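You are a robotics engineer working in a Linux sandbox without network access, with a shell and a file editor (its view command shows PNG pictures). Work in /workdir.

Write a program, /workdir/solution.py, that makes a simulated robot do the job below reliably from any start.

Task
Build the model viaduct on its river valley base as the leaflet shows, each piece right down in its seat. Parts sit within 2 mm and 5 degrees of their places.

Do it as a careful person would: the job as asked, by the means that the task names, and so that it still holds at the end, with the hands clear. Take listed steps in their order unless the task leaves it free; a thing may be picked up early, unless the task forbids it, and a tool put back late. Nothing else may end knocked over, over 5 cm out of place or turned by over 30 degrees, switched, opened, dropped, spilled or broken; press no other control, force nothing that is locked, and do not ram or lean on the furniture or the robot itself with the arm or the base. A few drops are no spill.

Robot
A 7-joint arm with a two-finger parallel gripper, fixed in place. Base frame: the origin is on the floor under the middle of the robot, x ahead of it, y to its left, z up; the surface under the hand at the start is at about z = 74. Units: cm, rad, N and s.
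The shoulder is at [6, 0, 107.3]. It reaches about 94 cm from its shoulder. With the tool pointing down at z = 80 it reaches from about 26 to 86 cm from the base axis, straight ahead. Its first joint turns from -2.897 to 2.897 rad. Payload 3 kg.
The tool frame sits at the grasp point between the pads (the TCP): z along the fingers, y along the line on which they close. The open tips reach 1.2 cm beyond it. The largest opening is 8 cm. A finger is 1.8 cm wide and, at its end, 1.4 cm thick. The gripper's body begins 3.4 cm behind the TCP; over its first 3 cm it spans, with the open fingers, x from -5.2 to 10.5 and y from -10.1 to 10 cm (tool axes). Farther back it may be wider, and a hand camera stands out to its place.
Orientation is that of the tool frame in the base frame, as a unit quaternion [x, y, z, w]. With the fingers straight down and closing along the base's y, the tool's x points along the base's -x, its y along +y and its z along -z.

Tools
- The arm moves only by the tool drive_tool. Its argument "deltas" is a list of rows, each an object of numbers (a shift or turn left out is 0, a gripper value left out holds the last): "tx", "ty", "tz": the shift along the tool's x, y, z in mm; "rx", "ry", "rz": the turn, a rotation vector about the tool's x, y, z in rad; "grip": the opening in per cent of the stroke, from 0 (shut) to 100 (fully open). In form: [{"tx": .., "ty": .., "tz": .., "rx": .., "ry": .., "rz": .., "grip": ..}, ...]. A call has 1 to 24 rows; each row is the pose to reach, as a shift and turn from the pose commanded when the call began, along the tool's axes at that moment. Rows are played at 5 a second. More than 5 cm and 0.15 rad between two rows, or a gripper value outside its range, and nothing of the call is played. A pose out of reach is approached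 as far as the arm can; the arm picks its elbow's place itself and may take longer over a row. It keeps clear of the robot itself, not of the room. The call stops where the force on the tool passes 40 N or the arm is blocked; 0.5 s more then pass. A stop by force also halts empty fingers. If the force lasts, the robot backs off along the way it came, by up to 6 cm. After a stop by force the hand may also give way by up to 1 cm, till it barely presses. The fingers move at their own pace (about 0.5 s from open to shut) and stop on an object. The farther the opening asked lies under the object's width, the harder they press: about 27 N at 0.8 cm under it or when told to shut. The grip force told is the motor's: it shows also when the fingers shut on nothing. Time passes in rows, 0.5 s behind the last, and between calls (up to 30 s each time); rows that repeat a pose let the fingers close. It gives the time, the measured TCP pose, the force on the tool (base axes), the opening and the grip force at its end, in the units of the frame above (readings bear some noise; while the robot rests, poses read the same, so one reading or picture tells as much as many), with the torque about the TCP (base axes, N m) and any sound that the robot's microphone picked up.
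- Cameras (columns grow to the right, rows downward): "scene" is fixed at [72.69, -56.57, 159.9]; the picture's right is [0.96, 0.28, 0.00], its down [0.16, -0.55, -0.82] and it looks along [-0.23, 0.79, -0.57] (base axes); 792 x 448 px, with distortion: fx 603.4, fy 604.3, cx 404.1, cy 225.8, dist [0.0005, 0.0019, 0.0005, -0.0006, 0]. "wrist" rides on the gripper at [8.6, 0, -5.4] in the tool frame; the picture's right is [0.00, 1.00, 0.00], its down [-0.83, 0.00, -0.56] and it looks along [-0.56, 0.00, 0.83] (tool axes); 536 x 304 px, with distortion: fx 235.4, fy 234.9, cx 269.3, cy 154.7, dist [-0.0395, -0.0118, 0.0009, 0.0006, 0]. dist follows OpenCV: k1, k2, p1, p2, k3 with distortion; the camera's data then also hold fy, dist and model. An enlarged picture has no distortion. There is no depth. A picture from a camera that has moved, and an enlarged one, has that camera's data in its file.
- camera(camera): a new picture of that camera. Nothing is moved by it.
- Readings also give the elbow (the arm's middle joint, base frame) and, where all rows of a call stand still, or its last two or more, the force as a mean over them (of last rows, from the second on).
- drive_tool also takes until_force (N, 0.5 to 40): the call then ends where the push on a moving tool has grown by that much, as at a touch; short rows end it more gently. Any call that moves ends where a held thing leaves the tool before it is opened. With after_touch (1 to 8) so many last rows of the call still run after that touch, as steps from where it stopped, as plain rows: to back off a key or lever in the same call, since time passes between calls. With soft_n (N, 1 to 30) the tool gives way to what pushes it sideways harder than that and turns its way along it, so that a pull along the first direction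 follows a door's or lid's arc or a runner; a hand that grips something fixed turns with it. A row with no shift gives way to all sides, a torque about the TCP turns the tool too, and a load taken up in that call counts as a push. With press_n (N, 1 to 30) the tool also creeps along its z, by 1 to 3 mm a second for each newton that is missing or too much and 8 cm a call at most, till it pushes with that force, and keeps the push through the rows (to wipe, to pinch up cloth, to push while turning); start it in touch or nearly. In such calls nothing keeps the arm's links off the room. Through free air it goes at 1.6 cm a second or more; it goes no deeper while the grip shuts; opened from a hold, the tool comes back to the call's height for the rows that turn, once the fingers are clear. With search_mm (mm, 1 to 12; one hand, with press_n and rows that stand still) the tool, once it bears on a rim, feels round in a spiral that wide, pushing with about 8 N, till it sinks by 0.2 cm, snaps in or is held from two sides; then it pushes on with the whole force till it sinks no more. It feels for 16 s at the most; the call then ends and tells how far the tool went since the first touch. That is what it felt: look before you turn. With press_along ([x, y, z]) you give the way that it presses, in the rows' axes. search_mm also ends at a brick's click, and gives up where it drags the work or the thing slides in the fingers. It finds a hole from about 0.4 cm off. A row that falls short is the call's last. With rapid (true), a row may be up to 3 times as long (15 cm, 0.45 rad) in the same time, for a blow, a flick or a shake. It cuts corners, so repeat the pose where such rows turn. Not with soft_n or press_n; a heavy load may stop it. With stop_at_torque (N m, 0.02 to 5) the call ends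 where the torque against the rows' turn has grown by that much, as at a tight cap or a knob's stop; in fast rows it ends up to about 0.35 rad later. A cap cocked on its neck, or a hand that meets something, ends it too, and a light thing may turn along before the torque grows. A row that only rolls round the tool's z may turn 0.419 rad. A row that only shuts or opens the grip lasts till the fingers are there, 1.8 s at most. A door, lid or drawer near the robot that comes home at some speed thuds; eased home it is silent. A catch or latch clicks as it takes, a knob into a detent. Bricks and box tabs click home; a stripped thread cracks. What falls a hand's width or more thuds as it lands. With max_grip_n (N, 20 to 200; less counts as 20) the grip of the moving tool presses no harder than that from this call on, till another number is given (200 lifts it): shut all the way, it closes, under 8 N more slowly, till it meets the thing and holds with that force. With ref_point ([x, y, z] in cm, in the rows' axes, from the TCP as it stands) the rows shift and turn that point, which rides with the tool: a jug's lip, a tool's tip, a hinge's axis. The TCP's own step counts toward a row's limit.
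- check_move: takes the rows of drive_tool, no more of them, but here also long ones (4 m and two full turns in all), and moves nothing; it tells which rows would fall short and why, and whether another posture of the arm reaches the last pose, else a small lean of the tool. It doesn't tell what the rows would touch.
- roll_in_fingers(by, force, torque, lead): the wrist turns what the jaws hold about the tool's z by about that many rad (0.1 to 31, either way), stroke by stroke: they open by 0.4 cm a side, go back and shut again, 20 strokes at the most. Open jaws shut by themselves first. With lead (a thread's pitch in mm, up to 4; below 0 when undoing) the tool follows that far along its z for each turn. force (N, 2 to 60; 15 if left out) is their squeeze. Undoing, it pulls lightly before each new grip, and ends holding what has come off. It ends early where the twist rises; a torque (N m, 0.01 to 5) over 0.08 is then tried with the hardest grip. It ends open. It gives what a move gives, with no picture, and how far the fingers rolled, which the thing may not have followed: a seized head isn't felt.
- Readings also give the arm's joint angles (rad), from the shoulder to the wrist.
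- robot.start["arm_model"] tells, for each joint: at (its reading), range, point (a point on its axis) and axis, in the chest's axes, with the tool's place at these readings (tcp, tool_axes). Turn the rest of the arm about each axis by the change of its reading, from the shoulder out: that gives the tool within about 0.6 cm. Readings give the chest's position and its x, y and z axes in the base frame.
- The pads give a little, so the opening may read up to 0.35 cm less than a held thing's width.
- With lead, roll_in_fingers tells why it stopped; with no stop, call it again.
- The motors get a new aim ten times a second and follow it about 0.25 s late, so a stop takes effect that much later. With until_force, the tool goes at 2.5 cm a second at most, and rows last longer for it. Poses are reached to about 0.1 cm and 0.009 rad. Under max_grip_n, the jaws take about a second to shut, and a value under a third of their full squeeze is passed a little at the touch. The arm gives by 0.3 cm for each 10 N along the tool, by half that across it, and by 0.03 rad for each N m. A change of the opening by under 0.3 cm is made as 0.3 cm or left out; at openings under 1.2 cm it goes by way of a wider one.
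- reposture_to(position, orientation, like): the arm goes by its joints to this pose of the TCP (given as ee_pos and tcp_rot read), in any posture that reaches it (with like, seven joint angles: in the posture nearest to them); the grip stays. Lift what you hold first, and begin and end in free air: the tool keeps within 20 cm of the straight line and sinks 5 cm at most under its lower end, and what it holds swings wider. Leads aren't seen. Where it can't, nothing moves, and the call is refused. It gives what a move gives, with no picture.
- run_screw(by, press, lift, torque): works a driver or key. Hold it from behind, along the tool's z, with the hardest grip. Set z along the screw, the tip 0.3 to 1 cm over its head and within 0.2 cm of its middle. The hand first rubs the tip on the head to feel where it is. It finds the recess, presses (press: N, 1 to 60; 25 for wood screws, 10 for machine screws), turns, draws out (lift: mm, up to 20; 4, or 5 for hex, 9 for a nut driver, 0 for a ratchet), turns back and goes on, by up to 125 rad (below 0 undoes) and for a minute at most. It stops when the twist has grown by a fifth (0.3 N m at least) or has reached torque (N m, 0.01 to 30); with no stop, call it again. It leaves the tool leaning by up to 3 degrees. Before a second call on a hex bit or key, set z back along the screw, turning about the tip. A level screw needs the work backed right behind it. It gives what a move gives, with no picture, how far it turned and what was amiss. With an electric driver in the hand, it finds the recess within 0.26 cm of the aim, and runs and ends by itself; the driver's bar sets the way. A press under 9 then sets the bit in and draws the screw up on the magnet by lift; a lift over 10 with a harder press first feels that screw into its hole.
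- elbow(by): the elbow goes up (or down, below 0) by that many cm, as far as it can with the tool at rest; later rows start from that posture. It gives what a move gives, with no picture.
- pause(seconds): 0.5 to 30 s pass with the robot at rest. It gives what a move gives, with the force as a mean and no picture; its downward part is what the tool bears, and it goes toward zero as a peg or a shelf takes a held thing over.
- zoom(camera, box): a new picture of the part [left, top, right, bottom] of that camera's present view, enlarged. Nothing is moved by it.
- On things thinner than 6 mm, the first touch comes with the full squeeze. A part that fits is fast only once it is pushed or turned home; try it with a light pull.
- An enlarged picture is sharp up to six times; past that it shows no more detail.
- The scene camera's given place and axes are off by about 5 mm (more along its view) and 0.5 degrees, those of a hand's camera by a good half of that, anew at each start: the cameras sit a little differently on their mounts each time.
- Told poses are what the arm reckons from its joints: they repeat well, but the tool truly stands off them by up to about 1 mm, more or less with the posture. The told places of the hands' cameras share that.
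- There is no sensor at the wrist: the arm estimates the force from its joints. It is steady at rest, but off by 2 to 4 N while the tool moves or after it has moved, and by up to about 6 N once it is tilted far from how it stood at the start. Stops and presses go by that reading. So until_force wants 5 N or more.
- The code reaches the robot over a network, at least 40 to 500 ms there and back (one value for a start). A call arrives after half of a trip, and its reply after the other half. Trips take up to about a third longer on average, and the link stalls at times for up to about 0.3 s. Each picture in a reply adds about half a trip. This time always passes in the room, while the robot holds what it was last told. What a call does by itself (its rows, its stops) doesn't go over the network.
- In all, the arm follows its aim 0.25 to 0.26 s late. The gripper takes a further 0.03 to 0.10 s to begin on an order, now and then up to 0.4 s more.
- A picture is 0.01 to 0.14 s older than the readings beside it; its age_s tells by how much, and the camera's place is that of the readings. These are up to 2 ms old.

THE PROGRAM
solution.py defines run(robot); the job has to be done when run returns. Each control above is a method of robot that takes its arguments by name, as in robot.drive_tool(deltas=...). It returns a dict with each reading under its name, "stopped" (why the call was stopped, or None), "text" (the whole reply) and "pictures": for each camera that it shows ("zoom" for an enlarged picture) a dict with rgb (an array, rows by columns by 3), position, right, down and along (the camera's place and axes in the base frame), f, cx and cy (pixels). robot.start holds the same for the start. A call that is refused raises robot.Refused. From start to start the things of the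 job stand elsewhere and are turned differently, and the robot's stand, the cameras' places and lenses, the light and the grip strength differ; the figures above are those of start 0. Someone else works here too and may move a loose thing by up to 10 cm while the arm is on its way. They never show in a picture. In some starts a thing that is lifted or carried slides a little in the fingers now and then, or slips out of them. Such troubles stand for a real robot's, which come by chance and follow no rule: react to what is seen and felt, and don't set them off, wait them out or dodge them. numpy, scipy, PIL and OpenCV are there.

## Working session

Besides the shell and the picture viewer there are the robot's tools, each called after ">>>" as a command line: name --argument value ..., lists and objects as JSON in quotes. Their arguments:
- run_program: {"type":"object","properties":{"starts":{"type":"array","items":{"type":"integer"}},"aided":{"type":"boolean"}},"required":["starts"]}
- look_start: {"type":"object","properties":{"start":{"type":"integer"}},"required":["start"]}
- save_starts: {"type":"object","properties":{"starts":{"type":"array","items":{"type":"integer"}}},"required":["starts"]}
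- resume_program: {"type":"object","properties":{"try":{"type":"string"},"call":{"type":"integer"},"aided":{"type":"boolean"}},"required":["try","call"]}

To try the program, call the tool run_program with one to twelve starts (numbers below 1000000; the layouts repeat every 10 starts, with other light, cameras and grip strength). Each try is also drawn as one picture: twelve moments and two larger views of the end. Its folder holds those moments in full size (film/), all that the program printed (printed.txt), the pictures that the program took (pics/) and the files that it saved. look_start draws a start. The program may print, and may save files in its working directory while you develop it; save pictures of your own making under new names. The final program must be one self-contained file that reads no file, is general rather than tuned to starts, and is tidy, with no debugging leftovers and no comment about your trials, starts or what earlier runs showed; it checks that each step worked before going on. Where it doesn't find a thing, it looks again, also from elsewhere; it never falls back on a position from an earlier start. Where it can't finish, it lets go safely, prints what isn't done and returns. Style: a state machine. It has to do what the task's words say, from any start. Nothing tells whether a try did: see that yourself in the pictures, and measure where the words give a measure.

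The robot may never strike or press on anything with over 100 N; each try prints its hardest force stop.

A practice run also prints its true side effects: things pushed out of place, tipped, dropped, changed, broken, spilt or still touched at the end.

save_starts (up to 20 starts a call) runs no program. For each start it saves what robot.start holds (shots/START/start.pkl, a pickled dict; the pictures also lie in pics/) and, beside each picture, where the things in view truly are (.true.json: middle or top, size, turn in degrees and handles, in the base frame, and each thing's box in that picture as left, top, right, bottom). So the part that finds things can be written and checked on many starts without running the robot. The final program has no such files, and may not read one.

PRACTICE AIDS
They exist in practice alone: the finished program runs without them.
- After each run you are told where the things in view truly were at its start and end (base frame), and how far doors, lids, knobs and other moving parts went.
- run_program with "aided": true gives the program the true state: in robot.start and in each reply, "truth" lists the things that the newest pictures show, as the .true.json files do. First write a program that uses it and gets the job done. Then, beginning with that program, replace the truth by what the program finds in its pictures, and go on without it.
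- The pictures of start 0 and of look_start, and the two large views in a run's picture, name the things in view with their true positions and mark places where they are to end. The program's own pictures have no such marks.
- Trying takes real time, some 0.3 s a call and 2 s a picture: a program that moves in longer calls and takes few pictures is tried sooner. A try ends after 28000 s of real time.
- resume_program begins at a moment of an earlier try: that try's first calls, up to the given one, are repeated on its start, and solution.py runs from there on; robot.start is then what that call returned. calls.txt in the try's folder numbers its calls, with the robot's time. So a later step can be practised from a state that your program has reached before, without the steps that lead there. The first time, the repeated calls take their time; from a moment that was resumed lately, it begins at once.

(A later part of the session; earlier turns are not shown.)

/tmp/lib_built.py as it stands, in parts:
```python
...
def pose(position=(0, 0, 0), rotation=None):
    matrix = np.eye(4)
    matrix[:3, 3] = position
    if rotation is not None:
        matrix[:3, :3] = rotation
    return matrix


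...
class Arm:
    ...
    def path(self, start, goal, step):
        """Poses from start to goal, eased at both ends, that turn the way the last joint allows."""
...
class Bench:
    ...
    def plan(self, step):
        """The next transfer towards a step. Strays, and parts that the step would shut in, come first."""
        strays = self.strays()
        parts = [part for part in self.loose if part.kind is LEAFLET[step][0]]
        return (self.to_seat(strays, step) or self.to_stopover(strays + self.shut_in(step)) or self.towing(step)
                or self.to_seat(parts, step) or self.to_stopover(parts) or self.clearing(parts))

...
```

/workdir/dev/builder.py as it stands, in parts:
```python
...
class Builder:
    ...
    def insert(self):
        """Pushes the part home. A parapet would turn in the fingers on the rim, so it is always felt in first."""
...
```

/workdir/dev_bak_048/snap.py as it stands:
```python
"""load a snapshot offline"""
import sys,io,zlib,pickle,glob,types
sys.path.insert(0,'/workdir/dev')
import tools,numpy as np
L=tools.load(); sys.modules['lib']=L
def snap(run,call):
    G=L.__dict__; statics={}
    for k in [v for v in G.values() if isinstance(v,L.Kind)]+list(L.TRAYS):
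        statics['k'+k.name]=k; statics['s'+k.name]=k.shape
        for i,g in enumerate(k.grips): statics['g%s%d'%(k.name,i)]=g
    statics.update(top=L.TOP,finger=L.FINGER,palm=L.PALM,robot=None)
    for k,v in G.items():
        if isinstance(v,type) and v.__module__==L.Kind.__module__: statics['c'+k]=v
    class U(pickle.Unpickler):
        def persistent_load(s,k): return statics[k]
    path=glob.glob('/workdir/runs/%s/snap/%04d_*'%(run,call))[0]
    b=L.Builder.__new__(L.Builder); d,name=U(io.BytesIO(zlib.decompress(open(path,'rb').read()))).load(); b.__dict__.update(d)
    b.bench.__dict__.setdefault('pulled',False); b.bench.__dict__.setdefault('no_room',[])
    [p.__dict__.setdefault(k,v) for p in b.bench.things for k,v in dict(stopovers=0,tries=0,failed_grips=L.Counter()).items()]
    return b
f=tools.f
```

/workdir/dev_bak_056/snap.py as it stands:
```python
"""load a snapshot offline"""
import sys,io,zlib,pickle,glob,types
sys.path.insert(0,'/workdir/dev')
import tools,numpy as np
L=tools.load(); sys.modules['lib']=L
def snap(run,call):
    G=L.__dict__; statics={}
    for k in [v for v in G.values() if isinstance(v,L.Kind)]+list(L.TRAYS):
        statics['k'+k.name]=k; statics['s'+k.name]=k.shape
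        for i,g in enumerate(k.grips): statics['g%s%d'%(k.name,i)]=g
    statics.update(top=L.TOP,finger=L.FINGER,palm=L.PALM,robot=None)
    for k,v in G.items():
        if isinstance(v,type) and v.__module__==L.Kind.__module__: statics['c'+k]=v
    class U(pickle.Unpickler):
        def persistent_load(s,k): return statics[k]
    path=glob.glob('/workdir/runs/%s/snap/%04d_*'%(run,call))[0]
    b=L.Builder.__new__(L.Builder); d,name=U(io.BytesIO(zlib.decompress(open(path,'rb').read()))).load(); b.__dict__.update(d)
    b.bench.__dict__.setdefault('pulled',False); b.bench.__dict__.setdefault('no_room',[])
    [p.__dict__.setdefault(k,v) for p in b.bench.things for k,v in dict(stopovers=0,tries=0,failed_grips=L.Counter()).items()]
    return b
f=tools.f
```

```bash
cd /workdir; python3 dev/q.py 061_start150 "SEEK" 420 | cut -c1-125 | grep -v "L... base" | awk '/^(CARRY|ALIGN|INSERT|RELEASE|VERIFY|PASS)/{skip=1} /^(SELECT|APPROACH|GRASP|!!|SEEK|PUSH|SET_|SHIFT|PULL|BACK|LOOK|SURVEY)/{skip=0} !skip' | grep -v "^   #.*gap[78]\.[09]" | grep -v "^SELECT\|^GRASP" | awk '/b10/{on=1} on' | head -75
```

```text
APPROACH b10 parapet step 10 at [25.35 59.25 75.20] lean 8 open [1.3 2.4]
   #300 n=24  -> [25.25 59.19 86.95] yaw-45.2 lean8.1 F[0.9 -0.5 1.1] gap1.27/0  
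   #301 n=3  -> [25.38 59.28 80.51] yaw-45.2 lean8.1 F[-0.4 -0.8 1.4] gap1.27/0  
   L104 parapet q=0.70 d=[-0.06 0.05 0.01] r=[0.0 -0.0 0.1] (+9, best 0.70)
   #303 n=6 uf8 -> [25.43 59.33 78.02] yaw-45.2 lean8.1 F[0.3 -0.9 0.5] gap1.27/0  
   #304 n=2  -> [25.40 59.33 78.04] yaw-44.8 lean8.1 F[0.2 0.2 0.2] gap0.57/22  
   L114 parapet q=0.50 d=[-0.03 0.01 -0.03] r=[-0.1 -0.2 0.1] (+3, best 0.51)
   LOOSE parapet[23.1 57.2 76.0] lie0 up22 parapet[33.1 47.3 75.9] lie0 up21 parapet[43.0 37.4 76.0] lie0 up22
APPROACH b11 parapet step 11 at [22.90 56.97 75.21] lean 0 open [2.4 2.4]
   #320 n=15  -> [23.26 57.56 80.73] yaw-44.8 lean11.4 F[0.0 -1.6 1.1] gap2.38/0  
   L140 parapet q=0.39 d=[0.05 0.05 0.14] r=[-3.2 -0.1 0.3] (+20, best 0.64 after d=[0.07 0.03 0.18] r=[-4.7 -0.9 0.1])
   #322 n=7 uf8 -> [23.44 57.46 77.97] yaw-45.3 lean11.5 F[-0.2 -1.2 0.5] gap2.38/0  
   #323 n=2  -> [23.41 57.45 77.99] yaw-45.1 lean11.6 F[-1.1 -1.8 1.4] gap0.55/22  
   L161 parapet q=0.55 d=[0.08 -0.01 0.03] r=[0.0 -0.1 0.0] (+3, best 0.55)
   LOOSE parapet[33.1 47.3 75.9] lie0 up21 parapet[43.0 37.4 76.0] lie0 up22
APPROACH b12 parapet step 12 at [42.79 37.19 75.22] lean 0 open [2.4 2.4]
   #339 n=12  -> [43.25 37.62 85.77] yaw-44.7 lean11.7 F[0.7 -0.4 1.9] gap2.35/0  
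   L182 parapet q=0.41 d=[0 -0.02 0.06] r=[-2.1 -0.3 -0.1] (+21, best 0.59 after d=[0 -0.07 0.07] r=[-5.0 -0.6 -0.1])
   #341 n=17 uf8 -> [43.21 37.68 77.94] yaw-45.3 lean11.5 F[-0.3 -1.0 1.0] gap2.35/0  
   #342 n=2  -> [43.20 37.67 77.96] yaw-45.2 lean11.6 F[-0.9 -1.5 1.8] gap0.55/22  
   L204 parapet q=0.44 d=[0.02 0.01 0] r=[0.0 -0.1 -0.2] (+3, best 0.45)
   LOOSE parapet[33.1 47.3 75.9] lie0 up21
APPROACH b13 parapet step 13 at [35.22 49.37 75.24] lean 8 open [1.3 2.4]
   #362 n=14  -> [35.15 49.47 80.51] yaw-45.0 lean7.8 F[0.1 -0.9 0.5] gap1.35/0  
   L237 parapet q=0.71 d=[-0.02 0.03 0.01] r=[0.0 0.0 -0.2]
   #364 n=6 uf8 -> [35.18 49.45 77.97] yaw-45.0 lean7.8 F[-0.2 -1.6 0.9] gap1.35/0  
   #365 n=2  -> [35.17 49.45 77.98] yaw-45.0 lean7.8 F[-0.1 -1.7 1.0] gap0.57/22  
   L238 parapet q=0.55 d=[-0.03 0.02 -0.01] r=[-0.1 0.0 0.0] (+3, best 0.57)
   LOOSE parapet[33.1 47.3 75.9] lie0 up21
APPROACH b14 parapet step 14 at [32.88 47.08 75.18] lean 0 open [2.4 2.4]
   #380 n=15  -> [33.32 47.60 80.74] yaw-45.0 lean11.7 F[-0.3 -1.2 1.2] gap2.45/0  
   L272 parapet q=0.45 d=[0.02 -0.03 0.13] r=[-3.6 -0.3 0.1] (+20, best 0.59)
   #382 n=7 uf8 -> [33.34 47.44 77.90] yaw-45.0 lean11.6 F[-1.4 -0.6 1.5] gap2.45/0  
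   #383 n=2  -> [33.34 47.44 77.93] yaw-45.0 lean11.5 F[-0.9 -0.9 2.0] gap0.55/22  
   L293 parapet q=0.60 d=[0.01 0 0.02] r=[-0.0 0.0 -0.0] (+1, best 0.60)
PUSH_FREE b15 
!! SETBACK no parapet can be taken
START_AFRESH b15 
SURVEY b15 
   #399 n=3  -> [48.75 47.60 100.95] yaw-51.7 lean1.5 F[0.7 -1.1 -0.1] gap2.38/0  
   calibrate [-0.114 -0.174 -0.135] [-066 -055 001] rise 00
   search masonry tray spots=0 views=6: [63.85 26.73 73.96]141.3 [14.01 78.04 73.98]120.7 [25.11 48.39 74.00]44.9
   search hut spots=0 views=6: [62.92 14.87 74.55]140.6
   search arch tray spots=0 views=6: [13.50 78.90 73.98]120.7 [25.82 49.10 74.00]44.9 [4.81 73.75 73.98]120.7
   search track tray spots=0 views=6: [31.86 46.02 73.94]135.0 [31.86 46.01 73.94]135.0 [38.77 39.13 73.95]135.2
   search parapet spots=0 views=6: 
   search parapet spots=0 views=6: [45.20 39.55 75.15]-44.9
   calibrate [-0.112 -0.170 -0.169] [-066 -054 001] rise 00
   #415 repos n=0 {'position': [21.88, 44.33, 108.18], 'orientation': [0.0, 1.0, 0.0, 0.0], 'like': [1.216, -0.237, 0.0, 2.30
APPROACH b15 parapet step 15 at [45.19 39.55 75.15] lean 0 open [2.4 2.4]
   #416 n=24  -> [44.58 39.59 108.13] yaw-49.1 lean0.3 F[-0.2 -1.1 0.3] gap2.38/0  
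   #417 n=9  -> [45.12 39.51 90.59] yaw-45.0 lean0.4 F[1.3 -0.8 1.0] gap2.38/0  
   L325 parapet q=0.83 d=[-0.05 -0.08 -0.01] r=[0.0 -0.0 -0.0]
   #419 n=24 uf8 -> [45.11 39.50 78.85] yaw-45.0 lean0.1 F[1.2 -1.4 1.0] gap2.38/0  
   #420 n=3 uf8 -> [45.04 39.48 77.82] yaw-44.9 lean0.1 F[0.5 -0.6 0.9] gap2.38/0  
   #421 n=2  -> [45.04 39.48 77.83] yaw-45.0 lean0.1 F[0.4 -0.6 0.5] gap0.55/22  
   L326 parapet q=0.56 d=[-0.04 0.04 -0.04] r=[-0.0 -0.0 0.1] (+3, best 0.57)
LOOK_AT_DOOR b16 
   #440 n=23  -> [62.92 14.73 81.94] yaw-129.1 lean11.1 F[0.8 -1.8 0.0] gap2.45/0  
   L356 hut q=0.76 d=[0 0.04 0.05] r=[-0.1 0.0 0.8]
APPROACH b16 hut step 16 at [62.88 14.83 74.60] lean 20 open [5.6 5.6]
   #443 n=4  -> [62.92 14.78 81.17] yaw-128.6 lean20.0 F[0.6 -0.9 0.4] gap5.65/0  
   L357 hut q=0.84 d=[0.02 -0.04 0.02] r=[0.0 -0.0 0.0]
   #445 n=10 uf8 -> [62.87 14.83 77.09] yaw-128.4 lean19.9 F[0.8 -0.1 0.0] gap5.65/0  
   #446 n=2  -> [62.79 14.77 77.06] yaw-128.4 lean20.5 F[0.6 -1.3 1.0] gap3.75/22  
   L358 hut q=0.65 d=[0.05 0.03 -0.03] r=[-0.0 -0.2 0.2] (+1, best 0.66)
LAST_LOOK b17 
   #460 n=9  -> [39.90 68.11 96.31] yaw-141.5 lean11.1 F[0.2 -1.2 -0.5] gap5.55/0  
   L374 parapet q=0.56 d=[0.04 -0.02 0.03] r=[0.6 -0.2 0.0] (+3, best 0.57)
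   L382 parapet q=0.66 d=[0.04 0.07 -0.06] r=[1.1 -0.1 -0.0] (+3, best 0.66)
   #463 n=6  -> [46.70 59.80 96.32] yaw-141.5 lean11.3 F[-0.2 -1.9 0.5] gap5.55/0  
   L390 parapet q=0.63 d=[0 -0.04 0.04] r=[0.6 -0.2 0.1] (+1, best 0.63)
   L396 parapet q=0.57 d=[-0.02 0.03 0.01] r=[0.6 -0.0 0.1] (+1, best 0.70)
   #466 n=6  -> [53.37 51.26 96.35] yaw-141.5 lean11.3 F[-0.9 -0.2 -0.4] gap5.55/0  
   L402 parapet q=0.47 d=[-0.02 -0.04 0.01] r=[0.6 -0.2 0.2] (+3, best 0.82 after d=[0.11 -0.07 0.04] r=[1.6 -0.2 0.2])
```

```bash
cd /workdir; ls runs/061_start150/snap | tr '\n' ' '; cat > /tmp/t3.py <<'E'
import sys; sys.path.insert(0,'/workdir/dev')
from snap import *
import time
for call in (299,398):
    b=snap('061_start150',call); be=b.bench
    print(call,[(p.kind.name,f(p.pose[:3,3]),p.lie,p.stopovers) for p in be.loose], f(be.trays[-1].pose[:3,3]), be.pulled, b.searches)
t=time.time(); print(be.plan(15),time.time()-t)
E
python3 /tmp/t3.py; python3 dev/q.py 061_start150 "SEEK" 40 | cut -c1-145 | grep -v "^   #" | head -20
```

```text
0215_select.pkl 0225_select.pkl 0233_select.pkl 0243_select.pkl 0253_align.pkl 0275_select.pkl 0284_align.pkl 0299_select.pkl 0307_align.pkl 0319_select.pkl 0326_align.pkl 0338_select.pkl 0345_align.pkl 0361_select.pkl 0368_align.pkl 0379_select.pkl 0386_align.pkl 0398_select.pkl 0412_select.pkl 0424_align.pkl 0439_select.pkl 0442_select.pkl 0449_align.pkl 0459_select.pkl 299 [('hut', '[62.86 14.82 74.57]', 0, 0), ('parapet', '[22.90 56.97 75.21]', 0, 0), ('parapet', '[25.35 59.25 75.20]', 0, 0), ('parapet', '[32.88 47.08 75.18]', 0, 0), ('parapet', '[35.22 49.37 75.24]', 0, 0), ('parapet', '[42.79 37.19 75.22]', 0, 0)] [31.83 45.95 73.98] False 4
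398 [('hut', '[62.86 14.82 74.57]', 0, 0)] [31.83 45.95 73.98] False 4
None 0.0009050369262695312
SEEK b9 
   L001 parapet q=0.38 d=[0 -0.01 -0] r=[0.0 -0.0 0.2] (+21, best 0.72 after d=[0.08 -0.02 0.02] r=[-0.0 -0.0 0.2])
   L023 track q=0.41 d=[0.25 0.10 -0.23] r=[0.0 0.4 0.7] (+5, best 0.41)
   S029
   search parapet spots=0 views=4: 
SELECT b9 
   LOOSE parapet[33.1 47.3 75.9] lie0 up21 track[31.4 45.3 76.3] lie0 up29
SEEK b9 
   L030 parapet q=0.75 d=[0.02 -0.02 0.01] r=[-0.0 0.0 -0.1] (+2, best 0.80)
   L033 track q=0.58 d=[0.08 -0.17 -0.15] r=[-0.0 0.6 -0.7] (+5, best 0.60)
   S039
   search parapet spots=0 views=3: 
SELECT b9 
   LOOSE parapet[33.1 47.3 75.9] lie0 up21 track[31.5 45.5 76.1] lie0 up29
SEEK b9 
   L040 parapet q=0.17 d=[0 -0.23 -0] r=[0.0 -0.0 -0.5] (+10, best 0.81 after d=[0.01 -0.01 0.01] r=[0.0 0.0 0.0])
   L051 track q=0.59 d=[0 -0.12 -0.05] r=[0.4 0.6 -0.4] (+5, best 0.69 after d=[0.10 -0.12 -0.13] r=[2.0 1.0 -0.4])
   S057
   search parapet spots=0 views=4: 
SELECT b9 
```

```bash
cd /workdir && ls && ls dev && cat dev/build.sh dev/cfg.sh && awk 'length>120{print FILENAME": "FNR}' dev/core.py dev/sight.py dev/kit.py dev/arm.py dev/bench.py dev/builder.py; wc -l dev/{core,sight,kit,arm,bench,builder}.py
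```

```text
__pycache__
dev
dev_bak_030
dev_bak_039
dev_bak_047
dev_bak_048
dev_bak_056
mont.py
old
pics
runs
shots
solution.py
start0
__pycache__
arm.py
ba.py
ba_state.pkl
bench.py
build.sh
builder.py
cfg.json
cfg.sh
core.py
core_ba.py
devhook.py
dims.json
exp.txt
from.sh
hk_cling.py
hk_dip.py
hk_drop.py
hk_free.py
hk_home.py
hk_rub.py
hk_scatter.py
hk_stress.py
hk_touch.py
hk_tray.py
hk_yaw.py
huts.py
kit.py
lasts.py
layouts.py
lg.py
mv.py
ortho.py
ov.py
pmodel.py
q.py
rs.py
rv.py
sh.sh
sight.py
slides.py
snap.py
sub.py
sv.py
sv2.py
tools.py
trailer.py
wire.py
#!/bin/sh
# build.sh dev|final
cd /workdir/dev
cat core.py sight.py kit.py arm.py bench.py builder.py > ../solution.py
[ "$1" = final ] || cat trailer.py >> ../solution.py
python3 -m py_compile ../solution.py && wc -l ../solution.py
#!/bin/sh
# cfg.sh [RUN SNAP] [extra json]
if [ $# -ge 2 ]; then R="\"resume\":\"$(ls /workdir/runs/$1/snap/$(printf %04d $2)_*.pkl | head -1)\","; X=$3; else R=""; X=$1; fi
echo "{${R}${X:+$X,}\"overlay\":0,\"record\":1,\"joints\":1,\"max_setbacks\":${MAXS:-14}}" > /workdir/dev/cfg.json; cat /workdir/dev/cfg.json; sh /workdir/dev/build.sh dev
   293 dev/core.py
   394 dev/sight.py
   226 dev/kit.py
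   285 dev/arm.py
   297 dev/bench.py
   675 dev/builder.py
  2170 total
```

```bash
cd /workdir && cat dev/builder.py | sed -n 1,330p
```

```text
# ---------------------------------------------------------------- the state machine

# Where the hand camera looks from, in the base's frame: the point looked at, camera yaw and lean in degrees.
STATIONS = [(-28, -6, 290, 0), (-14, -6, 345, 12), (0, -10, 270, -15), (14, -6, 195, 0),
            (34, -8, 230, 12), (34, -8, 310, 0)]

# The ways in which a pose may be off, as shifts and turns, the likeliest first.
LYING = np.array([(0.3, 0.3, 0.06, 0.003, 0.003, 0.03), (1.2, 1.2, 0.06, 0.003, 0.003, 0.12),
                  (0.5, 0.5, 0.25, 0.08, 0.08, 0.05)])
PROPPED = np.maximum(LYING, (0, 0, 0.2, 0.03, 0.03, 0))
STANDING = np.array([(0.12, 0.12, 0.08, 0.003, 0.003, 0.005), (0.5, 0.5, 0.08, 0.003, 0.003, 0.02)])
PUSHED_ASIDE = np.vstack([STANDING, (1.8, 1.8, 0.08, 0.003, 0.003, 0.075)])
SEATED = np.array([(0.15, 0.15, 0.2, 0.02, 0.02, 0.02), (0.6, 0.6, 0.8, 0.08, 0.08, 0.08)])
GRIPPED = np.array([(0.08, 0.07, 0.06, 0.012, 0.008, 0.012), (0.3, 0.07, 0.4, 0.012, 0.05, 0.012)])
HELD = np.array([(0.03, 0.05, 0.2, 0.012, 0.008, 0.012), (0.03, 0.05, 0.7, 0.012, 0.008, 0.012),
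                 (0.06, 0.05, 0.1, 0.012, 0.06, 0.012), (0.6, 0.07, 1.5, 0.012, 0.12, 0.012)])
SHAKEN = np.vstack([(0.1, 0.05, 0.3, 0.012, 0.05, 0.012), HELD[[0, 3]]])
HOLDER_LEANS = (-0.38, 0.38, 0.0)

PUSH = 14.0
# A part's way in between two neighbours: its leading end's shift towards them and height over them, and its tilt.
DIP = [(-0.15, 0.4, 0.045), (-0.3, 0.4, 0.09), (-0.3, 0.1, 0.09), (-0.3, -0.25, 0.09), (-0.3, -0.55, 0.09),
       (-0.3, -0.55, 0.09), (-0.08, -0.55, 0.09), (0.16, -0.55, 0.09), (0.16, -0.55, 0.09), (0.16, -0.55, 0.06),
       (0.16, -0.55, 0.03), (0.16, -0.55, 0), (0.16, -0.55, 0), (0, -0.8, 0)]
RETRY_SHIFTS = 0.08 * np.array([(0, 0, 0), (0, 0, 0), (0, 1, 0), (0, -1, 0), (1, 0, 0), (-1, 0, 0)])


class Builder:
    """Each state is a method that does one thing, checks it and returns the state that follows."""

    def __init__(self, robot):
        self.arm = Arm(robot)
        self.cameras = Cameras(robot, self.arm)
        self.bench = Bench(self.arm)
        self.job, self.carrying = None, False
        self.last_seen, self.searches = {}, 0
        self.surveyed = self.door_known = False
        self.setbacks, self.fresh_starts = Counter(), Counter()

    def run(self):
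        state = self.find_base
        while state:
            state = self.advance(state)

    def advance(self, state):
        try:
            return state()
        except (self.arm.robot.Refused, ValueError) as error:
            print(f"Cannot {state.__name__.replace('_', ' ')}: {error}")
            return None if state == self.give_up else self.start_afresh

    def setback(self, reason, limit, state):
        """Goes on with a state, unless the same thing has gone wrong too often for the present step."""
        key = reason, len(self.bench.built)
        self.setbacks[key] += 1
        print(f"After {len(self.bench.built)} pieces: {reason}.")
        return state if self.setbacks[key] <= limit else self.start_afresh

    def lose(self, part, reason, where=None):
        """Forgets a part, so that it is looked for round its last place or another point."""
        self.bench.loose.remove(part)
        self.last_seen[part.kind] = part.middle if where is None else where.copy()
        self.carrying, self.searches = False, 0
        return self.setback(f"the {part.kind.name} {reason}", 5, self.seek)

    def slipped_out(self):
        return self.lose(self.job.part, "slipped out", self.arm.tool[:3, 3])

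    # ---- moving

    def outline(self, tool):
        """Points on the hand and on what it carries, with the tool at a pose."""
        points = [PALM_SKIN, finger_skin(self.arm.gap)]
        if self.carrying:
            points.append(apply(self.job.held, self.job.part.kind.skin))
        return apply(tool, np.vstack(points))

    def above(self, tool, margin):
        obstacles = self.bench.others(self.job.part if self.carrying else None)
        return raised(tool, max(0.0, self.bench.headroom(self.outline(tool), obstacles, margin)))

    def rise_to(self, height):
        """Lifts the empty hand to at least a height over the table, and opens it."""
        arm = self.arm
        arm.move(arm.within_reach(raised(arm.aim, max(0.0, TABLE + height - arm.aim[2, 3]))))
        arm.set_opening(STROKE)

    def travel(self, goal, opening=None):
        """Goes to a pose over everything in between, and by a wider way if cut short.

        The empty hand stays high, since things may have been moved; a load is lifted no higher than it has to be."""
        arm = self.arm
        for margin, spare in ((2.5, 0.7), (6.0, 4.0)):
            way = arm.way(arm.aim, goal, lambda place: self.above(place, margin)[2, 3], 0.7 * self.carrying, spare)
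            if arm.follow(way, opening):
                return True
            if self.carrying and self.dropped():
                break
        return False

    def target(self):
        job = self.job
        return job.goal if job.step is None else self.bench.base.pose @ job.goal

    def hover(self, height, aside=0.0):
        """The tool pose that holds the part over its goal, shifted along the viaduct by `aside`."""
        shift = (aside, 0, height) + RETRY_SHIFTS[self.job.part.tries % len(RETRY_SHIFTS)]
        return pose(self.bench.base.pose[:3, :3] @ shift) @ self.target() @ inverse(self.job.held)

    def height_left(self):
        return (self.arm.tool @ self.job.held - self.target())[2, 3]

    def dropped(self):
        return not self.arm.holds(self.job.grip.width)

    # ---- looking

    def pictures_of(self, points):
        return [self.cameras.look("wrist"), self.cameras.look("wrist", points)]

    def tour(self, tools):
        """Pictures of the hand camera from some poses, taken in the handier order."""
        if offset(tools[-1], self.arm.tool) < offset(tools[0], self.arm.tool):
            tools = tools[::-1]
        views = []
        for tool in tools:
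            self.travel(self.above(tool, 2.5))
            views.append(self.cameras.look("wrist"))
        return views

    def close_look(self, points, camera_yaw):
        """Pictures of some points, slantwise from one side."""
        views = self.tour([self.cameras.aimed(points.mean(axis=0), camera_yaw, 0.2, 6)])
        return views + [self.cameras.look("wrist", points)]

    def look_from_all_round(self, point, height=21, sides=(-55, 45, 135)):
        """Pictures of the table round a point, from sides that are given in degrees off the way to the shoulder."""
        middle, inward = np.r_[point[:2], TABLE + 1], np.arctan2(*(self.arm.shoulder - point)[1::-1])
        self.rise_to(height)
        return self.tour([self.cameras.aimed(middle, inward + np.radians(side), 0.0, height) for side in sides])

    def refit_part(self, views, part, frame=None, scale=1.0):
        """Finds a loose part near its known pose and gives the quality. A parapet may lean over in its holder."""
        best, starts = (0.0, part.pose), [part.pose]
        if part.kind is PARAPET and part.lie == 0 and part.middle[2] < TABLE + 3:
            tongue = flat_pose(*apply(part.pose, -0.4 * UP), yaw_of(part.pose))
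            starts += [tongue @ pose(rotation=turn((lean, 0, 0))) @ pose(0.4 * UP) for lean in HOLDER_LEANS]
        for part.pose in starts:
            level, around = part.level, flat_pose(*part.middle, yaw_of(part.pose)) if frame is None else frame
            quality = refit(views, [part], self.bench.things, around, (LYING if level else PROPPED) * scale, 0.35)
            if quality > best[0] + 0.05:
                if not (level and part.level):
                    self.bench.bed(part)
                best = quality, part.pose
            if best[0] > 0.7:
                break
        part.pose = best[1]
        return best[0]

    def review(self, views, middle, radius):
        """Finds the loose parts round a point anew, and forgets those that should show but do not."""
        bench = self.bench
        for part in list(bench.loose):
            near = np.linalg.norm((part.middle - middle)[:2]) < radius
            if near and showing(views, part, bench.things) > 20 and not self.refit_part(views, part):
                bench.loose.remove(part)
                self.last_seen[part.kind] = part.middle

    def refit_model(self, views, frame, priors=STANDING):
        return refit(views, self.bench.model, self.bench.things, frame, priors)

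    def calibrate(self, views):
        self.cameras.correct("wrist", calibrate(views, self.bench.things, self.cameras.correction["wrist"]))

    # ---- taking stock

    def find_base(self):
        arm, bench = self.arm, self.bench
        spots = spots_in(flat_pose(*arm.shoulder[:2], TABLE), 176, 176, 1.5)
        spots = spots[np.abs(np.linalg.norm(spots[:, :2] - arm.shoulder[:2], axis=1) - 60) < 28]
        for camera in ("scene", "wrist"):
            places = upright_at("table", spots, all_yaws(BASE))
            for base in search([self.cameras.look(camera)], BASE, [], places, least=0.35):
                reverse = bench.built and base.pose[:3, 0] @ bench.base.pose[:3, 0] < 0
                bench.base = base
                bench.lay_flat(base.pose @ HALF_TURN if reverse else base.pose)
                return self.survey
        return self.setback("the base is not to be seen", 4, self.look_round)

    def look_round(self):
        """Swings the hand aside, high over the table, which gives both cameras a new view."""
        arm, tries = self.arm, sum(self.setbacks.values())
        self.rise_to(36)
        bearing = np.arctan2(*(arm.aim[:2, 3] - arm.shoulder[:2])[::-1]) + 0.35 * tries * (-1) ** tries
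        place = np.r_[arm.shoulder[:2] + 48 * np.array([np.cos(bearing), np.sin(bearing)]), TABLE + 36]
        arm.move(pose(place, tool_axes(bearing + np.pi)))
        return self.find_base

    def survey(self):
        """Finds the base exactly, then the trays and the pieces on them."""
        bench, height = self.bench, 24 + 3 * self.fresh_starts[len(self.bench.built)]
        self.rise_to(height)
        bench.trays, bench.loose = [], []
        origin = bench.base.pose
        views = self.tour([self.cameras.aimed(apply(origin, (x, y, 0)), yaw_of(origin) + np.radians(yaw),
                                              np.radians(lean), height) for x, y, yaw, lean in STATIONS])
        locate(views, bench.model, [], origin, STANDING[0] * (7, 7, 3, 1, 1, 5))
        bench.lay_flat(bench.base.pose)
        self.calibrate(views)
        if not self.refit_model(views, origin):
            self.cameras.correction["wrist"] = np.eye(4)
            return self.setback("the base is not to be seen", 4, self.look_round)
        if not bench.built and turn_to_fit(views, Part(BASE, bench.base.pose), [], 0.05):
            bench.lay_flat(bench.base.pose @ HALF_TURN)
            return self.setback("the base's front is in doubt", 2, self.survey)
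        spots = spots_in(bench.base.pose @ flat_pose(0, -8, 0), 110, 50, 1.5)
        for tray_kind, kinds in TRAYS.items():
            best, places = [], upright_at("table", spots, all_yaws(tray_kind))
            guesses = search(views, tray_kind, bench.things, places, 3, least=0.2)
            for tray, end in product(guesses, tray_kind.ends):
                best = max(best, self.search_tray(views, Part(tray_kind, tray.pose @ end)), key=len)
                if len(best) > sum(map(bench.missing, kinds)):
                    break
            if best:
                bench.trays.append(best[0])
                bench.loose += best[1:]
                spots = spots[best[0].distance(spots, 6.0) > 5]
        self.calibrate(views)
        self.surveyed, self.door_known, self.searches = True, False, 0
        return self.select

    def search_tray(self, views, tray):
        """The tray, followed by the pieces that stand square on it."""
        found = [tray]
        for kind in filter(self.bench.missing, TRAYS[tray.kind]):
            if kind is PARAPET:
                spots = apply(tray.pose, [(x, y, TRAY) for x, y in HOLDERS])
            else:
                play = tray.shape.high - kind.shape.high * (kind is TRACK)
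                spots = spots_in(raised(tray.pose, TRAY), *play[:2] * 2, kind.grain)
            places = upright_at("wood", spots, yaw_of(tray.pose) + np.arange(2 if kind.reversible else 4) * np.pi / 2)
            found += search(views, kind, self.bench.things + found, places, self.bench.missing(kind))
        return found

    def seek(self):
        """Looks for missing pieces, in whatever way they lie, in widening circles and from new sides."""
        bench, step = self.bench, self.bench.next_step
        kind = next(filter(bench.missing, PIECES))
        home = (bench.tray_of(kind) or bench.base).middle
        last = self.last_seen.get(kind, home)
        circles = [(last, 14, 21), (last, 22, 24), (home, 22, 24), (bench.base.middle, 32, 29)]
        middle, radius, height = circles[self.searches]
        sides = (-55, 45, 135) if self.searches % 2 == 0 else (-80, 0, 90, 165)
        views = self.look_from_all_round(middle, height, sides)
        self.review(views, middle, radius)
        part = self.try_place(views, LEAFLET[step][0], bench.seat(step))
        if part and offset(part.pose, bench.seat(step), part.shape.hull) < 0.25:
            bench.enter(part, step)
        if self.job:
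            self.try_place(views, self.job.part.kind, self.job.origin)
        for kind in filter(bench.missing, PIECES):
            places = bench.places_to_fall(kind, middle, radius)
            for part in search(views, kind, bench.things, places, bench.missing(kind), tilt=0.05):
                bench.bed(part)
                bench.loose.append(part)
        self.searches, self.door_known = self.searches + 1, False
        return self.select

    def look_closer(self):
        """Finds a part that could not be gripped anew, and its neighbours too."""
        middle, self.searches = self.job.part.middle, 0
        self.review(self.look_from_all_round(middle), middle, 10)
        return self.select

    def try_place(self, views, kind, place):
        """Looks for a missing piece at a likely place. Gives the piece, or None."""
        bench, guess = self.bench, Part(kind, place)
        if bench.missing(kind) and refit(views, [guess], bench.things, place, SEATED, SEEN):
            if not guess.overlaps(bench.loose):
                bench.loose.append(guess)
                return guess
        return None

    def look_at_door(self):
        """Tells the hut's front from its back."""
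        hut = next(part for part in self.bench.loose if part.kind is HUT)
        if apply(inverse(hut.pose), self.arm.shoulder)[1] < 0:
            hut.pose = hut.pose @ HALF_TURN
        views = self.close_look(hut.corners, yaw_of(hut.pose) + np.pi / 2)
        if not self.refit_part(views, hut):
            return self.lose(hut, "is not where it was")
        door, wall = brightness(views[-1], apply(hut.pose @ HALF_TURN, DOOR_AND_WALL))
        if door > wall + 0.3:
            hut.pose = hut.pose @ HALF_TURN
        self.door_known = True
        return self.select

    # ---- taking a piece

    def select(self):
        bench, step = self.bench, self.bench.next_step
        if self.fresh_starts[len(bench.built)] > 2 and not self.surveyed:
            return self.give_up
        if self.arm.wound_up:
            self.rise_to(34)
            self.arm.unwind()
        if not self.surveyed:
            return self.survey if bench.base else self.find_base
        if step is None:
            return self.last_look
        if self.searches < 4 and any(map(bench.missing, PIECES)):
            return self.seek
        kind = LEAFLET[step][0]
        if kind is HUT and not self.door_known and any(part.lie == 0 for part in bench.loose):
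            return self.look_at_door
        self.job = bench.plan(step)
        if not self.job:
            return self.push_free
        return self.look_at_end if self.job.part.kind is TRACK else self.approach

    def push_free(self):
        """Pushes a part for which the hand has no room into the open, with the jaws shut."""
        arm, step = self.arm, self.bench.next_step
        push = self.bench.into_the_open(step)
        if not push:
            return self.setback(f"no {LEAFLET[step][0].name} can be taken", 0, self.select)
        part, tool, shift = push
        if self.travel(self.above(tool, 1.8), 0) and arm.move(tool, 0.65, until_force=8):
```

```bash
cd /workdir && mkdir -p dev_bak_061 && cp dev/*.py dev/*.sh dev_bak_061/ && sed -n 330,680p dev/builder.py
```

```text
        if self.travel(self.above(tool, 1.8), 0) and arm.move(tool, 0.65, until_force=8):
            arm.slide(shift, 0.5, until_force=8)
            arm.slide(-0.4 * unit(shift))
        arm.move(self.above(arm.aim, 1.8), 1.5)
        return self.lose(part, "had to be pushed free", part.middle + shift)

    def look_at_end(self):
        """Finds where the long track lies lengthwise."""
        part = self.job.part
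        tool = pose(part.middle, (part.pose @ self.job.grip.tool)[:3, :3])
        views = self.tour([self.above(raised(tool @ pose((17, 0, 0)), 7.8), 2.5)])
        end = pose(apply(tool, (19, 0, 0)), part.pose[:3, :3])
        if not self.refit_part(views, part, end, (3, 1, 1, 1, 0.3, 0.3)):
            return self.lose(part, "is not where it was")
        return self.approach

    def approach(self):
        """Hovers over the part and looks whether it lies where, and which way round, it is thought to.

        A part that does not stand out from there is looked at from other sides."""
        job, part = self.job, self.job.part
        aim = part.in_jaws(job.grip) @ job.grip.tool
        if not self.travel(self.above(aim, 1.8), job.taking):
            return self.setback("the way is blocked", 2, self.select)
        views = [self.cameras.look("wrist", part.corners, 2.0)]
        if self.refit_part(views, part) < 0.45:
            views = self.look_from_all_round(part.middle)
            if not (self.refit_part(views, part) and self.travel(self.above(aim, 1.8), job.taking)):
                return self.lose(part, "is not where it was")
        if part.kind is ABUTMENT:
            turn_to_fit(views, part, self.bench.things, 0.08)
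        if offset(part.in_jaws(job.grip) @ job.grip.tool, aim) > 0.6:
            return self.setback("the part keeps moving", 5, self.select)
        return self.grasp

    def grasp(self):
        arm, job, part = self.arm, self.job, self.job.part
        aim = part.in_jaws(job.grip) @ job.grip.tool
        over = raised(aim, arm.aim[2, 3] - aim[2, 3] - 0.5)
        arm.follow(arm.path(arm.aim, over, 0.5) + arm.path(over, aim, 0.65), until_force=8)
        if offset(arm.tool, aim) < 0.35:
            if arm.stopped:
                arm.slide(UP * 0.2)
            arm.set_opening(0)
            if not self.dropped():
                # The jaws centre and square the part, so only a miss within their plane remains.
                miss = pose_twist(inverse(arm.tool) @ aim) * (1, 0, 1, 0, 1, 0)
                job.gripped = job.held = twist_pose(miss) @ inverse(job.grip.tool)
                self.carrying = True
                self.measure_held([self.cameras.look("wrist", part.corners)], GRIPPED)
                return self.pull_tray if job.tow else self.carry
            arm.set_opening(job.taking)
        arm.move(self.above(arm.aim, 1.8), 1.5)
        part.failed_grips[job.grip] += 1
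        return self.setback(f"the {part.kind.name} could not be gripped", 4, self.look_closer)

    def pull_tray(self):
        """Draws a tray back from the viaduct by the parapet in the jaws, which is still in its holder."""
        arm, job, start = self.arm, self.job, self.arm.tool
        arm.slide(-2.0 * self.bench.base.pose[:3, 1], 0.3, until_force=10)
        for body in job.tow:
            body.pose = pose((arm.tool - start)[:3, 3] * (1, 1, 0)) @ body.pose
        job.origin, self.bench.pulled = job.part.pose, True
        return self.carry

    def carry(self):
        arm, stopover = self.arm, self.job.step is None
        arrived = arm.slide(UP * 1.5, 0.7) and self.travel(self.above(self.hover(0), 3.0 if stopover else 1.0))
        if self.dropped():
            return self.slipped_out()
        if not arrived:
            return self.setback("the way is blocked", 2, self.carry)
        return self.set_down if stopover else self.align

    def measure_held(self, views, priors=HELD):
        arm, job = self.arm, self.job
        job.part.pose = arm.tool @ job.gripped
        found = refit(views, [job.part], self.bench.things, arm.tool, priors, 0.35)
        job.held = inverse(arm.tool) @ job.part.pose
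        if priors is not HELD or offset(job.held, job.gripped) > 0.2:
            job.gripped = job.held
        return found

    # ---- putting it down

    def over_goal(self, height, aside):
        """The pose that, without any turn, brings the part over its goal; with `aside` None only to the height."""
        arm, held = self.arm, self.job.held
        shift = (self.hover(height, aside or 0) @ held - arm.tool @ held)[:3, 3] * (UP if aside is None else 1)
        return pose(arm.tool[:3, 3] + shift, arm.aim[:3, :3])

    def lower(self, height, aside, step, force, touching=True):
        """Sets the part over its goal, then goes straight down to a height."""
        arm, goal = self.arm, self.over_goal(height, aside)
        over = raised(goal, (arm.aim - goal)[2, 3] - 0.15)
        return arm.follow([over] + arm.path(over, goal, step), None, touching, until_force=force)

    def set_down(self):
        """Stands the part on a tray."""
        job = self.job
        if self.measure_held([self.cameras.look("wrist")]):
            self.arm.move(self.above(self.hover(0), 1.0), 0.5, until_force=8)
        self.lower(0.3, 0, 0.6, 8) and self.lower(-0.8, None, 0.15, 6)
        if self.dropped():
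            return self.slipped_out()
        if self.height_left() > 1.5:
            self.bench.no_room.append(Part(job.part.kind, self.target()))
            return self.setback(f"the {job.part.kind.name} cannot be set down", 3, self.put_back)
        job.part.pose = self.target()
        job.part.stopovers += 1
        self.last_seen[job.part.kind] = job.part.middle
        return self.shift_grip if job.part.kind is PARAPET and job.part.lie == 0 else self.release

    def shift_grip(self):
        """A parapet would topple off its tongue, so the fingers stay close round it on their way to the next grip."""
        bench, job = self.bench, self.job
        alike = [grip for grip in PARAPET.grips if grip.tool[:3, 1] @ job.grip.tool[:3, 1] > 0]
        onward = bench.to_seat([job.part], bench.next_step, alike)
        if not onward:
            return self.release
        self.arm.set_opening(job.grip.width + 0.6)
        self.job, self.carrying = onward, False
        return self.grasp

    def measure(self):
        """Finds the held part and the model in the same pictures, so that the camera's errors cancel."""
        arm, job = self.arm, self.job
        job.part.pose = arm.tool @ job.held
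        views = self.pictures_of(np.vstack([job.part.corners, apply(self.target(), job.part.shape.hull)]))
        return min(self.refit_model(views, self.target()), self.measure_held(views))

    def straighten(self, height, aside):
        """Corrects the hand till the part hangs true over its goal."""
        arm, job = self.arm, self.job
        for _ in range(6):
            aim = self.hover(height, aside)
            askew = pose(job.part.pose[:3, 3], self.target()[:3, :3])
            if (offset(aim @ job.held, job.part.pose, job.part.shape.hull, 2) < 0.3
                    and offset(askew, job.part.pose, job.part.shape.hull) < 0.2
                    and offset(askew, job.part.pose, job.part.kind.foot, 2) < 0.055 + job.part.shape.radius / 300):
                break
            if not arm.nudge(aim, self.bench.base.pose[:3, 0]):
                return False
            self.measure()
        return True

    def descend(self, height, aside):
        """Lowers the part freely to a height and straightens it there. False if it has met something."""
        job, before = self.job, self.job.gripped
        if not self.lower(height, aside, 0.45, 9, touching=False):
            return False
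        self.measure()
        pushed_up = job.part.corners - apply(self.arm.tool @ before, job.part.shape.hull)
        return (job.gripped is before or pushed_up[:, 2].max() < 0) and self.straighten(height, 0)

    def feel(self, height):
        """Lowers the part just into a narrow place, and feels for the way in if it comes to bear on the rim."""
        self.lower(height, 0, 0.25, 10)
        if self.height_left() > height + 0.15 and not self.dropped():
            self.arm.feel_down()
        return self.height_left() < height + 0.15

    def align(self):
        """Brings the part down to just over the first narrow place: a gap between two neighbours, or its seat."""
        bench, job = self.bench, self.job
        bench.lay_flat(bench.base.pose)
        if not self.measure():
            return self.look_again("is not to be seen over its seat")
        sides, top = bench.neighbours(job.step)
        between, aside = len(sides) == 2, -0.2 * sum(sides)
        if (self.straighten(job.part.pose[2, 3] - self.target()[2, 3], aside)
                and self.descend(top + 0.4 if between else job.part.kind.entry + 0.6, aside)):
            return self.pass_between if between else self.insert
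        return self.back_off

    def pass_between(self):
        """One end of the part dips in between its neighbours with room to spare and is brought up against one of
        them. The other end then has all the play to itself."""
        arm, job = self.arm, self.job
        top = self.bench.neighbours(job.step)[1]
        level, ways = self.over_goal(top, 0), []
        for side in SIDES:
            edge = pose(self.target()[:3, 3], self.bench.base.pose[:3, :3]) @ pose((side * SPAN / 2, 0, top))
            ways.append([edge @ twist_pose(np.array([side * along, 0, height, 0, side * tilt, 0]))
                         @ inverse(edge) @ level for along, height, tilt in DIP])
        way = max(ways, key=lambda poses: min(arm.posture(place)[0] for place in poses))
        passed = arm.follow(way, touching=True, until_force=10) and self.descend(job.part.kind.entry + 0.5, None)
        return self.insert if passed else self.back_off

    def insert(self):
        """Pushes the part home. A parapet would turn in the fingers on the rim, so it is always felt in first."""
        job = self.job
        if self.height_left() < 0.2:
            self.lower(-0.8, None, 0.2, PUSH)
        elif job.part.kind is not PARAPET and job.part.tries % 2 == 0:
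            self.lower(-0.8, 0, 0.2, PUSH)
        elif self.feel(job.part.kind.entry - 0.35):
            self.lower(-0.8, None, 0.2, PUSH)
        return self.release if self.height_left() < 0.2 or self.dropped() else self.back_off

    def back_off(self):
        self.arm.move(self.above(self.arm.aim, 3.0), 1.0)
        self.job.part.tries += 1
        return self.look_again("does not go down into its seat")

    def look_again(self, reason):
        if self.dropped():
            return self.slipped_out()
        return self.setback(f"the {self.job.part.kind.name} {reason}", 5, self.look_aside)

    def look_aside(self):
        """Looks at the model and the held part from in front of the viaduct.

        A part that no longer sits in the fingers as it was taken is set down and taken anew."""
        job = self.job
        self.travel(raised(pose(-7 * self.bench.base.pose[:3, 1]) @ self.arm.aim, 1))
        if self.dropped():
            return self.slipped_out()
        job.part.pose = self.arm.tool @ job.held
        views = self.pictures_of(job.part.corners)
        self.refit_model(views, self.target(), PUSHED_ASIDE)
        if self.measure_held(views, SHAKEN) and offset(job.held, inverse(job.grip.tool)) < 0.15:
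            return self.carry
        return self.put_back

    def put_back(self):
        job = self.job
        job.part.pose = job.origin
        back = self.bench.placing(job.part, [(0, job.grip, job.taking)], job.part.lie, [job.grip])
        job.step, job.goal = None, back.goal if back else job.origin
        return self.carry

    def unhook(self):
        """A part that has slid may be caught in a pad by a ledge. With the jaws ajar, the hand sinks to where it
        took hold, and more firmly if it is held up."""
        arm, job = self.arm, self.job
        taken = arm.tool @ job.held @ job.grip.tool
        for beyond, force in ((0.0, 12), (0.6, 22), (1.2, 30)):
            if (arm.tool - taken)[2, 3] > 0.25:
                arm.set_opening(job.grip.width + 0.55)
                arm.slide(UP * ((taken - arm.aim)[2, 3] - beyond), 0.15, touching=True, until_force=force)

    def release(self):
        arm, job = self.arm, self.job
        job.part.pose = self.target()
        self.unhook()
        arm.set_opening(job.leaving)
        self.carrying = False
        over = self.above(arm.aim, 1.8)
        aside = pose(-4 * self.bench.base.pose[:3, 1] * (job.part.kind is PARAPET and job.step is not None)) @ over
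        arm.follow(arm.path(arm.aim, over, 1.5) + arm.path(over, self.above(aside, 1.8), 2.5))
        return self.verify

    # ---- checking

    def seat_gap(self, views, part, step, patch):
        """How far a patch of a part is beside or over its place in the model; infinite if it is not to be seen."""
        bench = self.bench
        bench.lay_flat(bench.base.pose)
        part.pose = bench.seat(step)
        self.refit_model(views, part.pose @ pose(patch.mean(axis=0)))
        part.pose = bench.seat(step)
        if not refit(views, [part], bench.things, part.pose @ pose(patch.mean(axis=0)), SEATED, 0.35):
            return np.inf
        shifts = apply(part.pose, patch) - apply(bench.seat(step), patch)
        return np.linalg.norm(np.maximum(shifts, (-np.inf, -np.inf, 0)), axis=1).max()

    def check_seat(self, part, step, views):
        """Enters a part as built if it sits in its seat, looking again from elsewhere while in doubt.

        Gives None in that case, else the state that mends it. The long track is checked at each end."""
        skin, front = part.kind.skin, yaw_of(self.bench.base.pose) - np.pi / 2
        patches = [skin[skin[:, 2] > skin[:, 2].max() - 7]]
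        if part.kind is TRACK:
            patches, views = [skin[skin[:, 0] * side > 10] for side in SIDES], None
        for patch in patches:
            points, gaps = apply(self.bench.seat(step), patch), []
            for look in chain([views] if views else [], (self.close_look(points, front + by) for by in (0, 0.7))):
                gaps.append((self.seat_gap(look, part, step, patch), part.pose))
                if gaps[-1][0] < 0.25:
                    break
            else:
                for _, part.pose in cheapest_first(gaps)[:1]:
                    return self.setback(f"the {part.kind.name} is not seated", 3, self.select)
                return self.lose(part, "has left its seat")
        self.bench.enter(part, step)
        return None

    def verify(self):
        job, part = self.job, self.job.part
        views = None if part.kind is TRACK and job.step else self.pictures_of(part.corners)
        there = not views or self.refit_part(views, part)
        if not there and self.came_along():
            return self.setback(f"the {part.kind.name} clings to the hand", 3, self.carry)
        if job.step is not None:
            return self.check_seat(part, job.step, views) or self.select
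        return self.select if there else self.lose(part, "has moved")

    def came_along(self):
        """Shuts the jaws to feel whether the part has clung to a finger. If so, it is held again."""
        self.arm.set_opening(0)
        self.carrying = not self.dropped()
        if not self.carrying:
            self.arm.set_opening(self.job.leaving)
        return self.carrying

    def last_look(self):
        """Makes sure that the pieces which nothing holds down are still in their seats."""
        bench = self.bench
        for x in (-SPAN, 0, SPAN):
            steps = [step for step, (kind, seat) in enumerate(LEAFLET) if kind is PARAPET and seat[0, 3] == x]
            views = self.close_look(np.vstack([bench.built[step].corners for step in steps]),
                                    yaw_of(bench.base.pose) - np.pi / 2)
            for step in steps:
                bench.loose.append(bench.built.pop(step))
                mend = self.check_seat(bench.loose[-1], step, views)
                if mend:
                    return mend
        self.rise_to(30)
        print("The viaduct is built.")
        return None

    # ---- when all else fails

    def start_afresh(self):
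        """Puts down what the hand holds, and has stock taken anew."""
        done = len(self.bench.built)
        self.fresh_starts[done] += 1
        self.setbacks.clear()
        self.surveyed = False
        if not self.carrying:
            return self.select
        return self.put_back if self.fresh_starts[done] <= 3 else self.give_up

    def give_up(self):
        undone = Counter(kind.name for step, (kind, _) in enumerate(LEAFLET) if step not in self.bench.built)
        print("Not done:", ", ".join(f"{count} x {name}" for name, count in undone.items()))
        if self.carrying:
            self.arm.slide(UP * (TABLE - self.arm.aim[2, 3]), 0.4, until_force=8)
            self.arm.set_opening(self.job.taking)
        self.rise_to(30)
        return None


def run(robot):
    Builder(robot).run()
```

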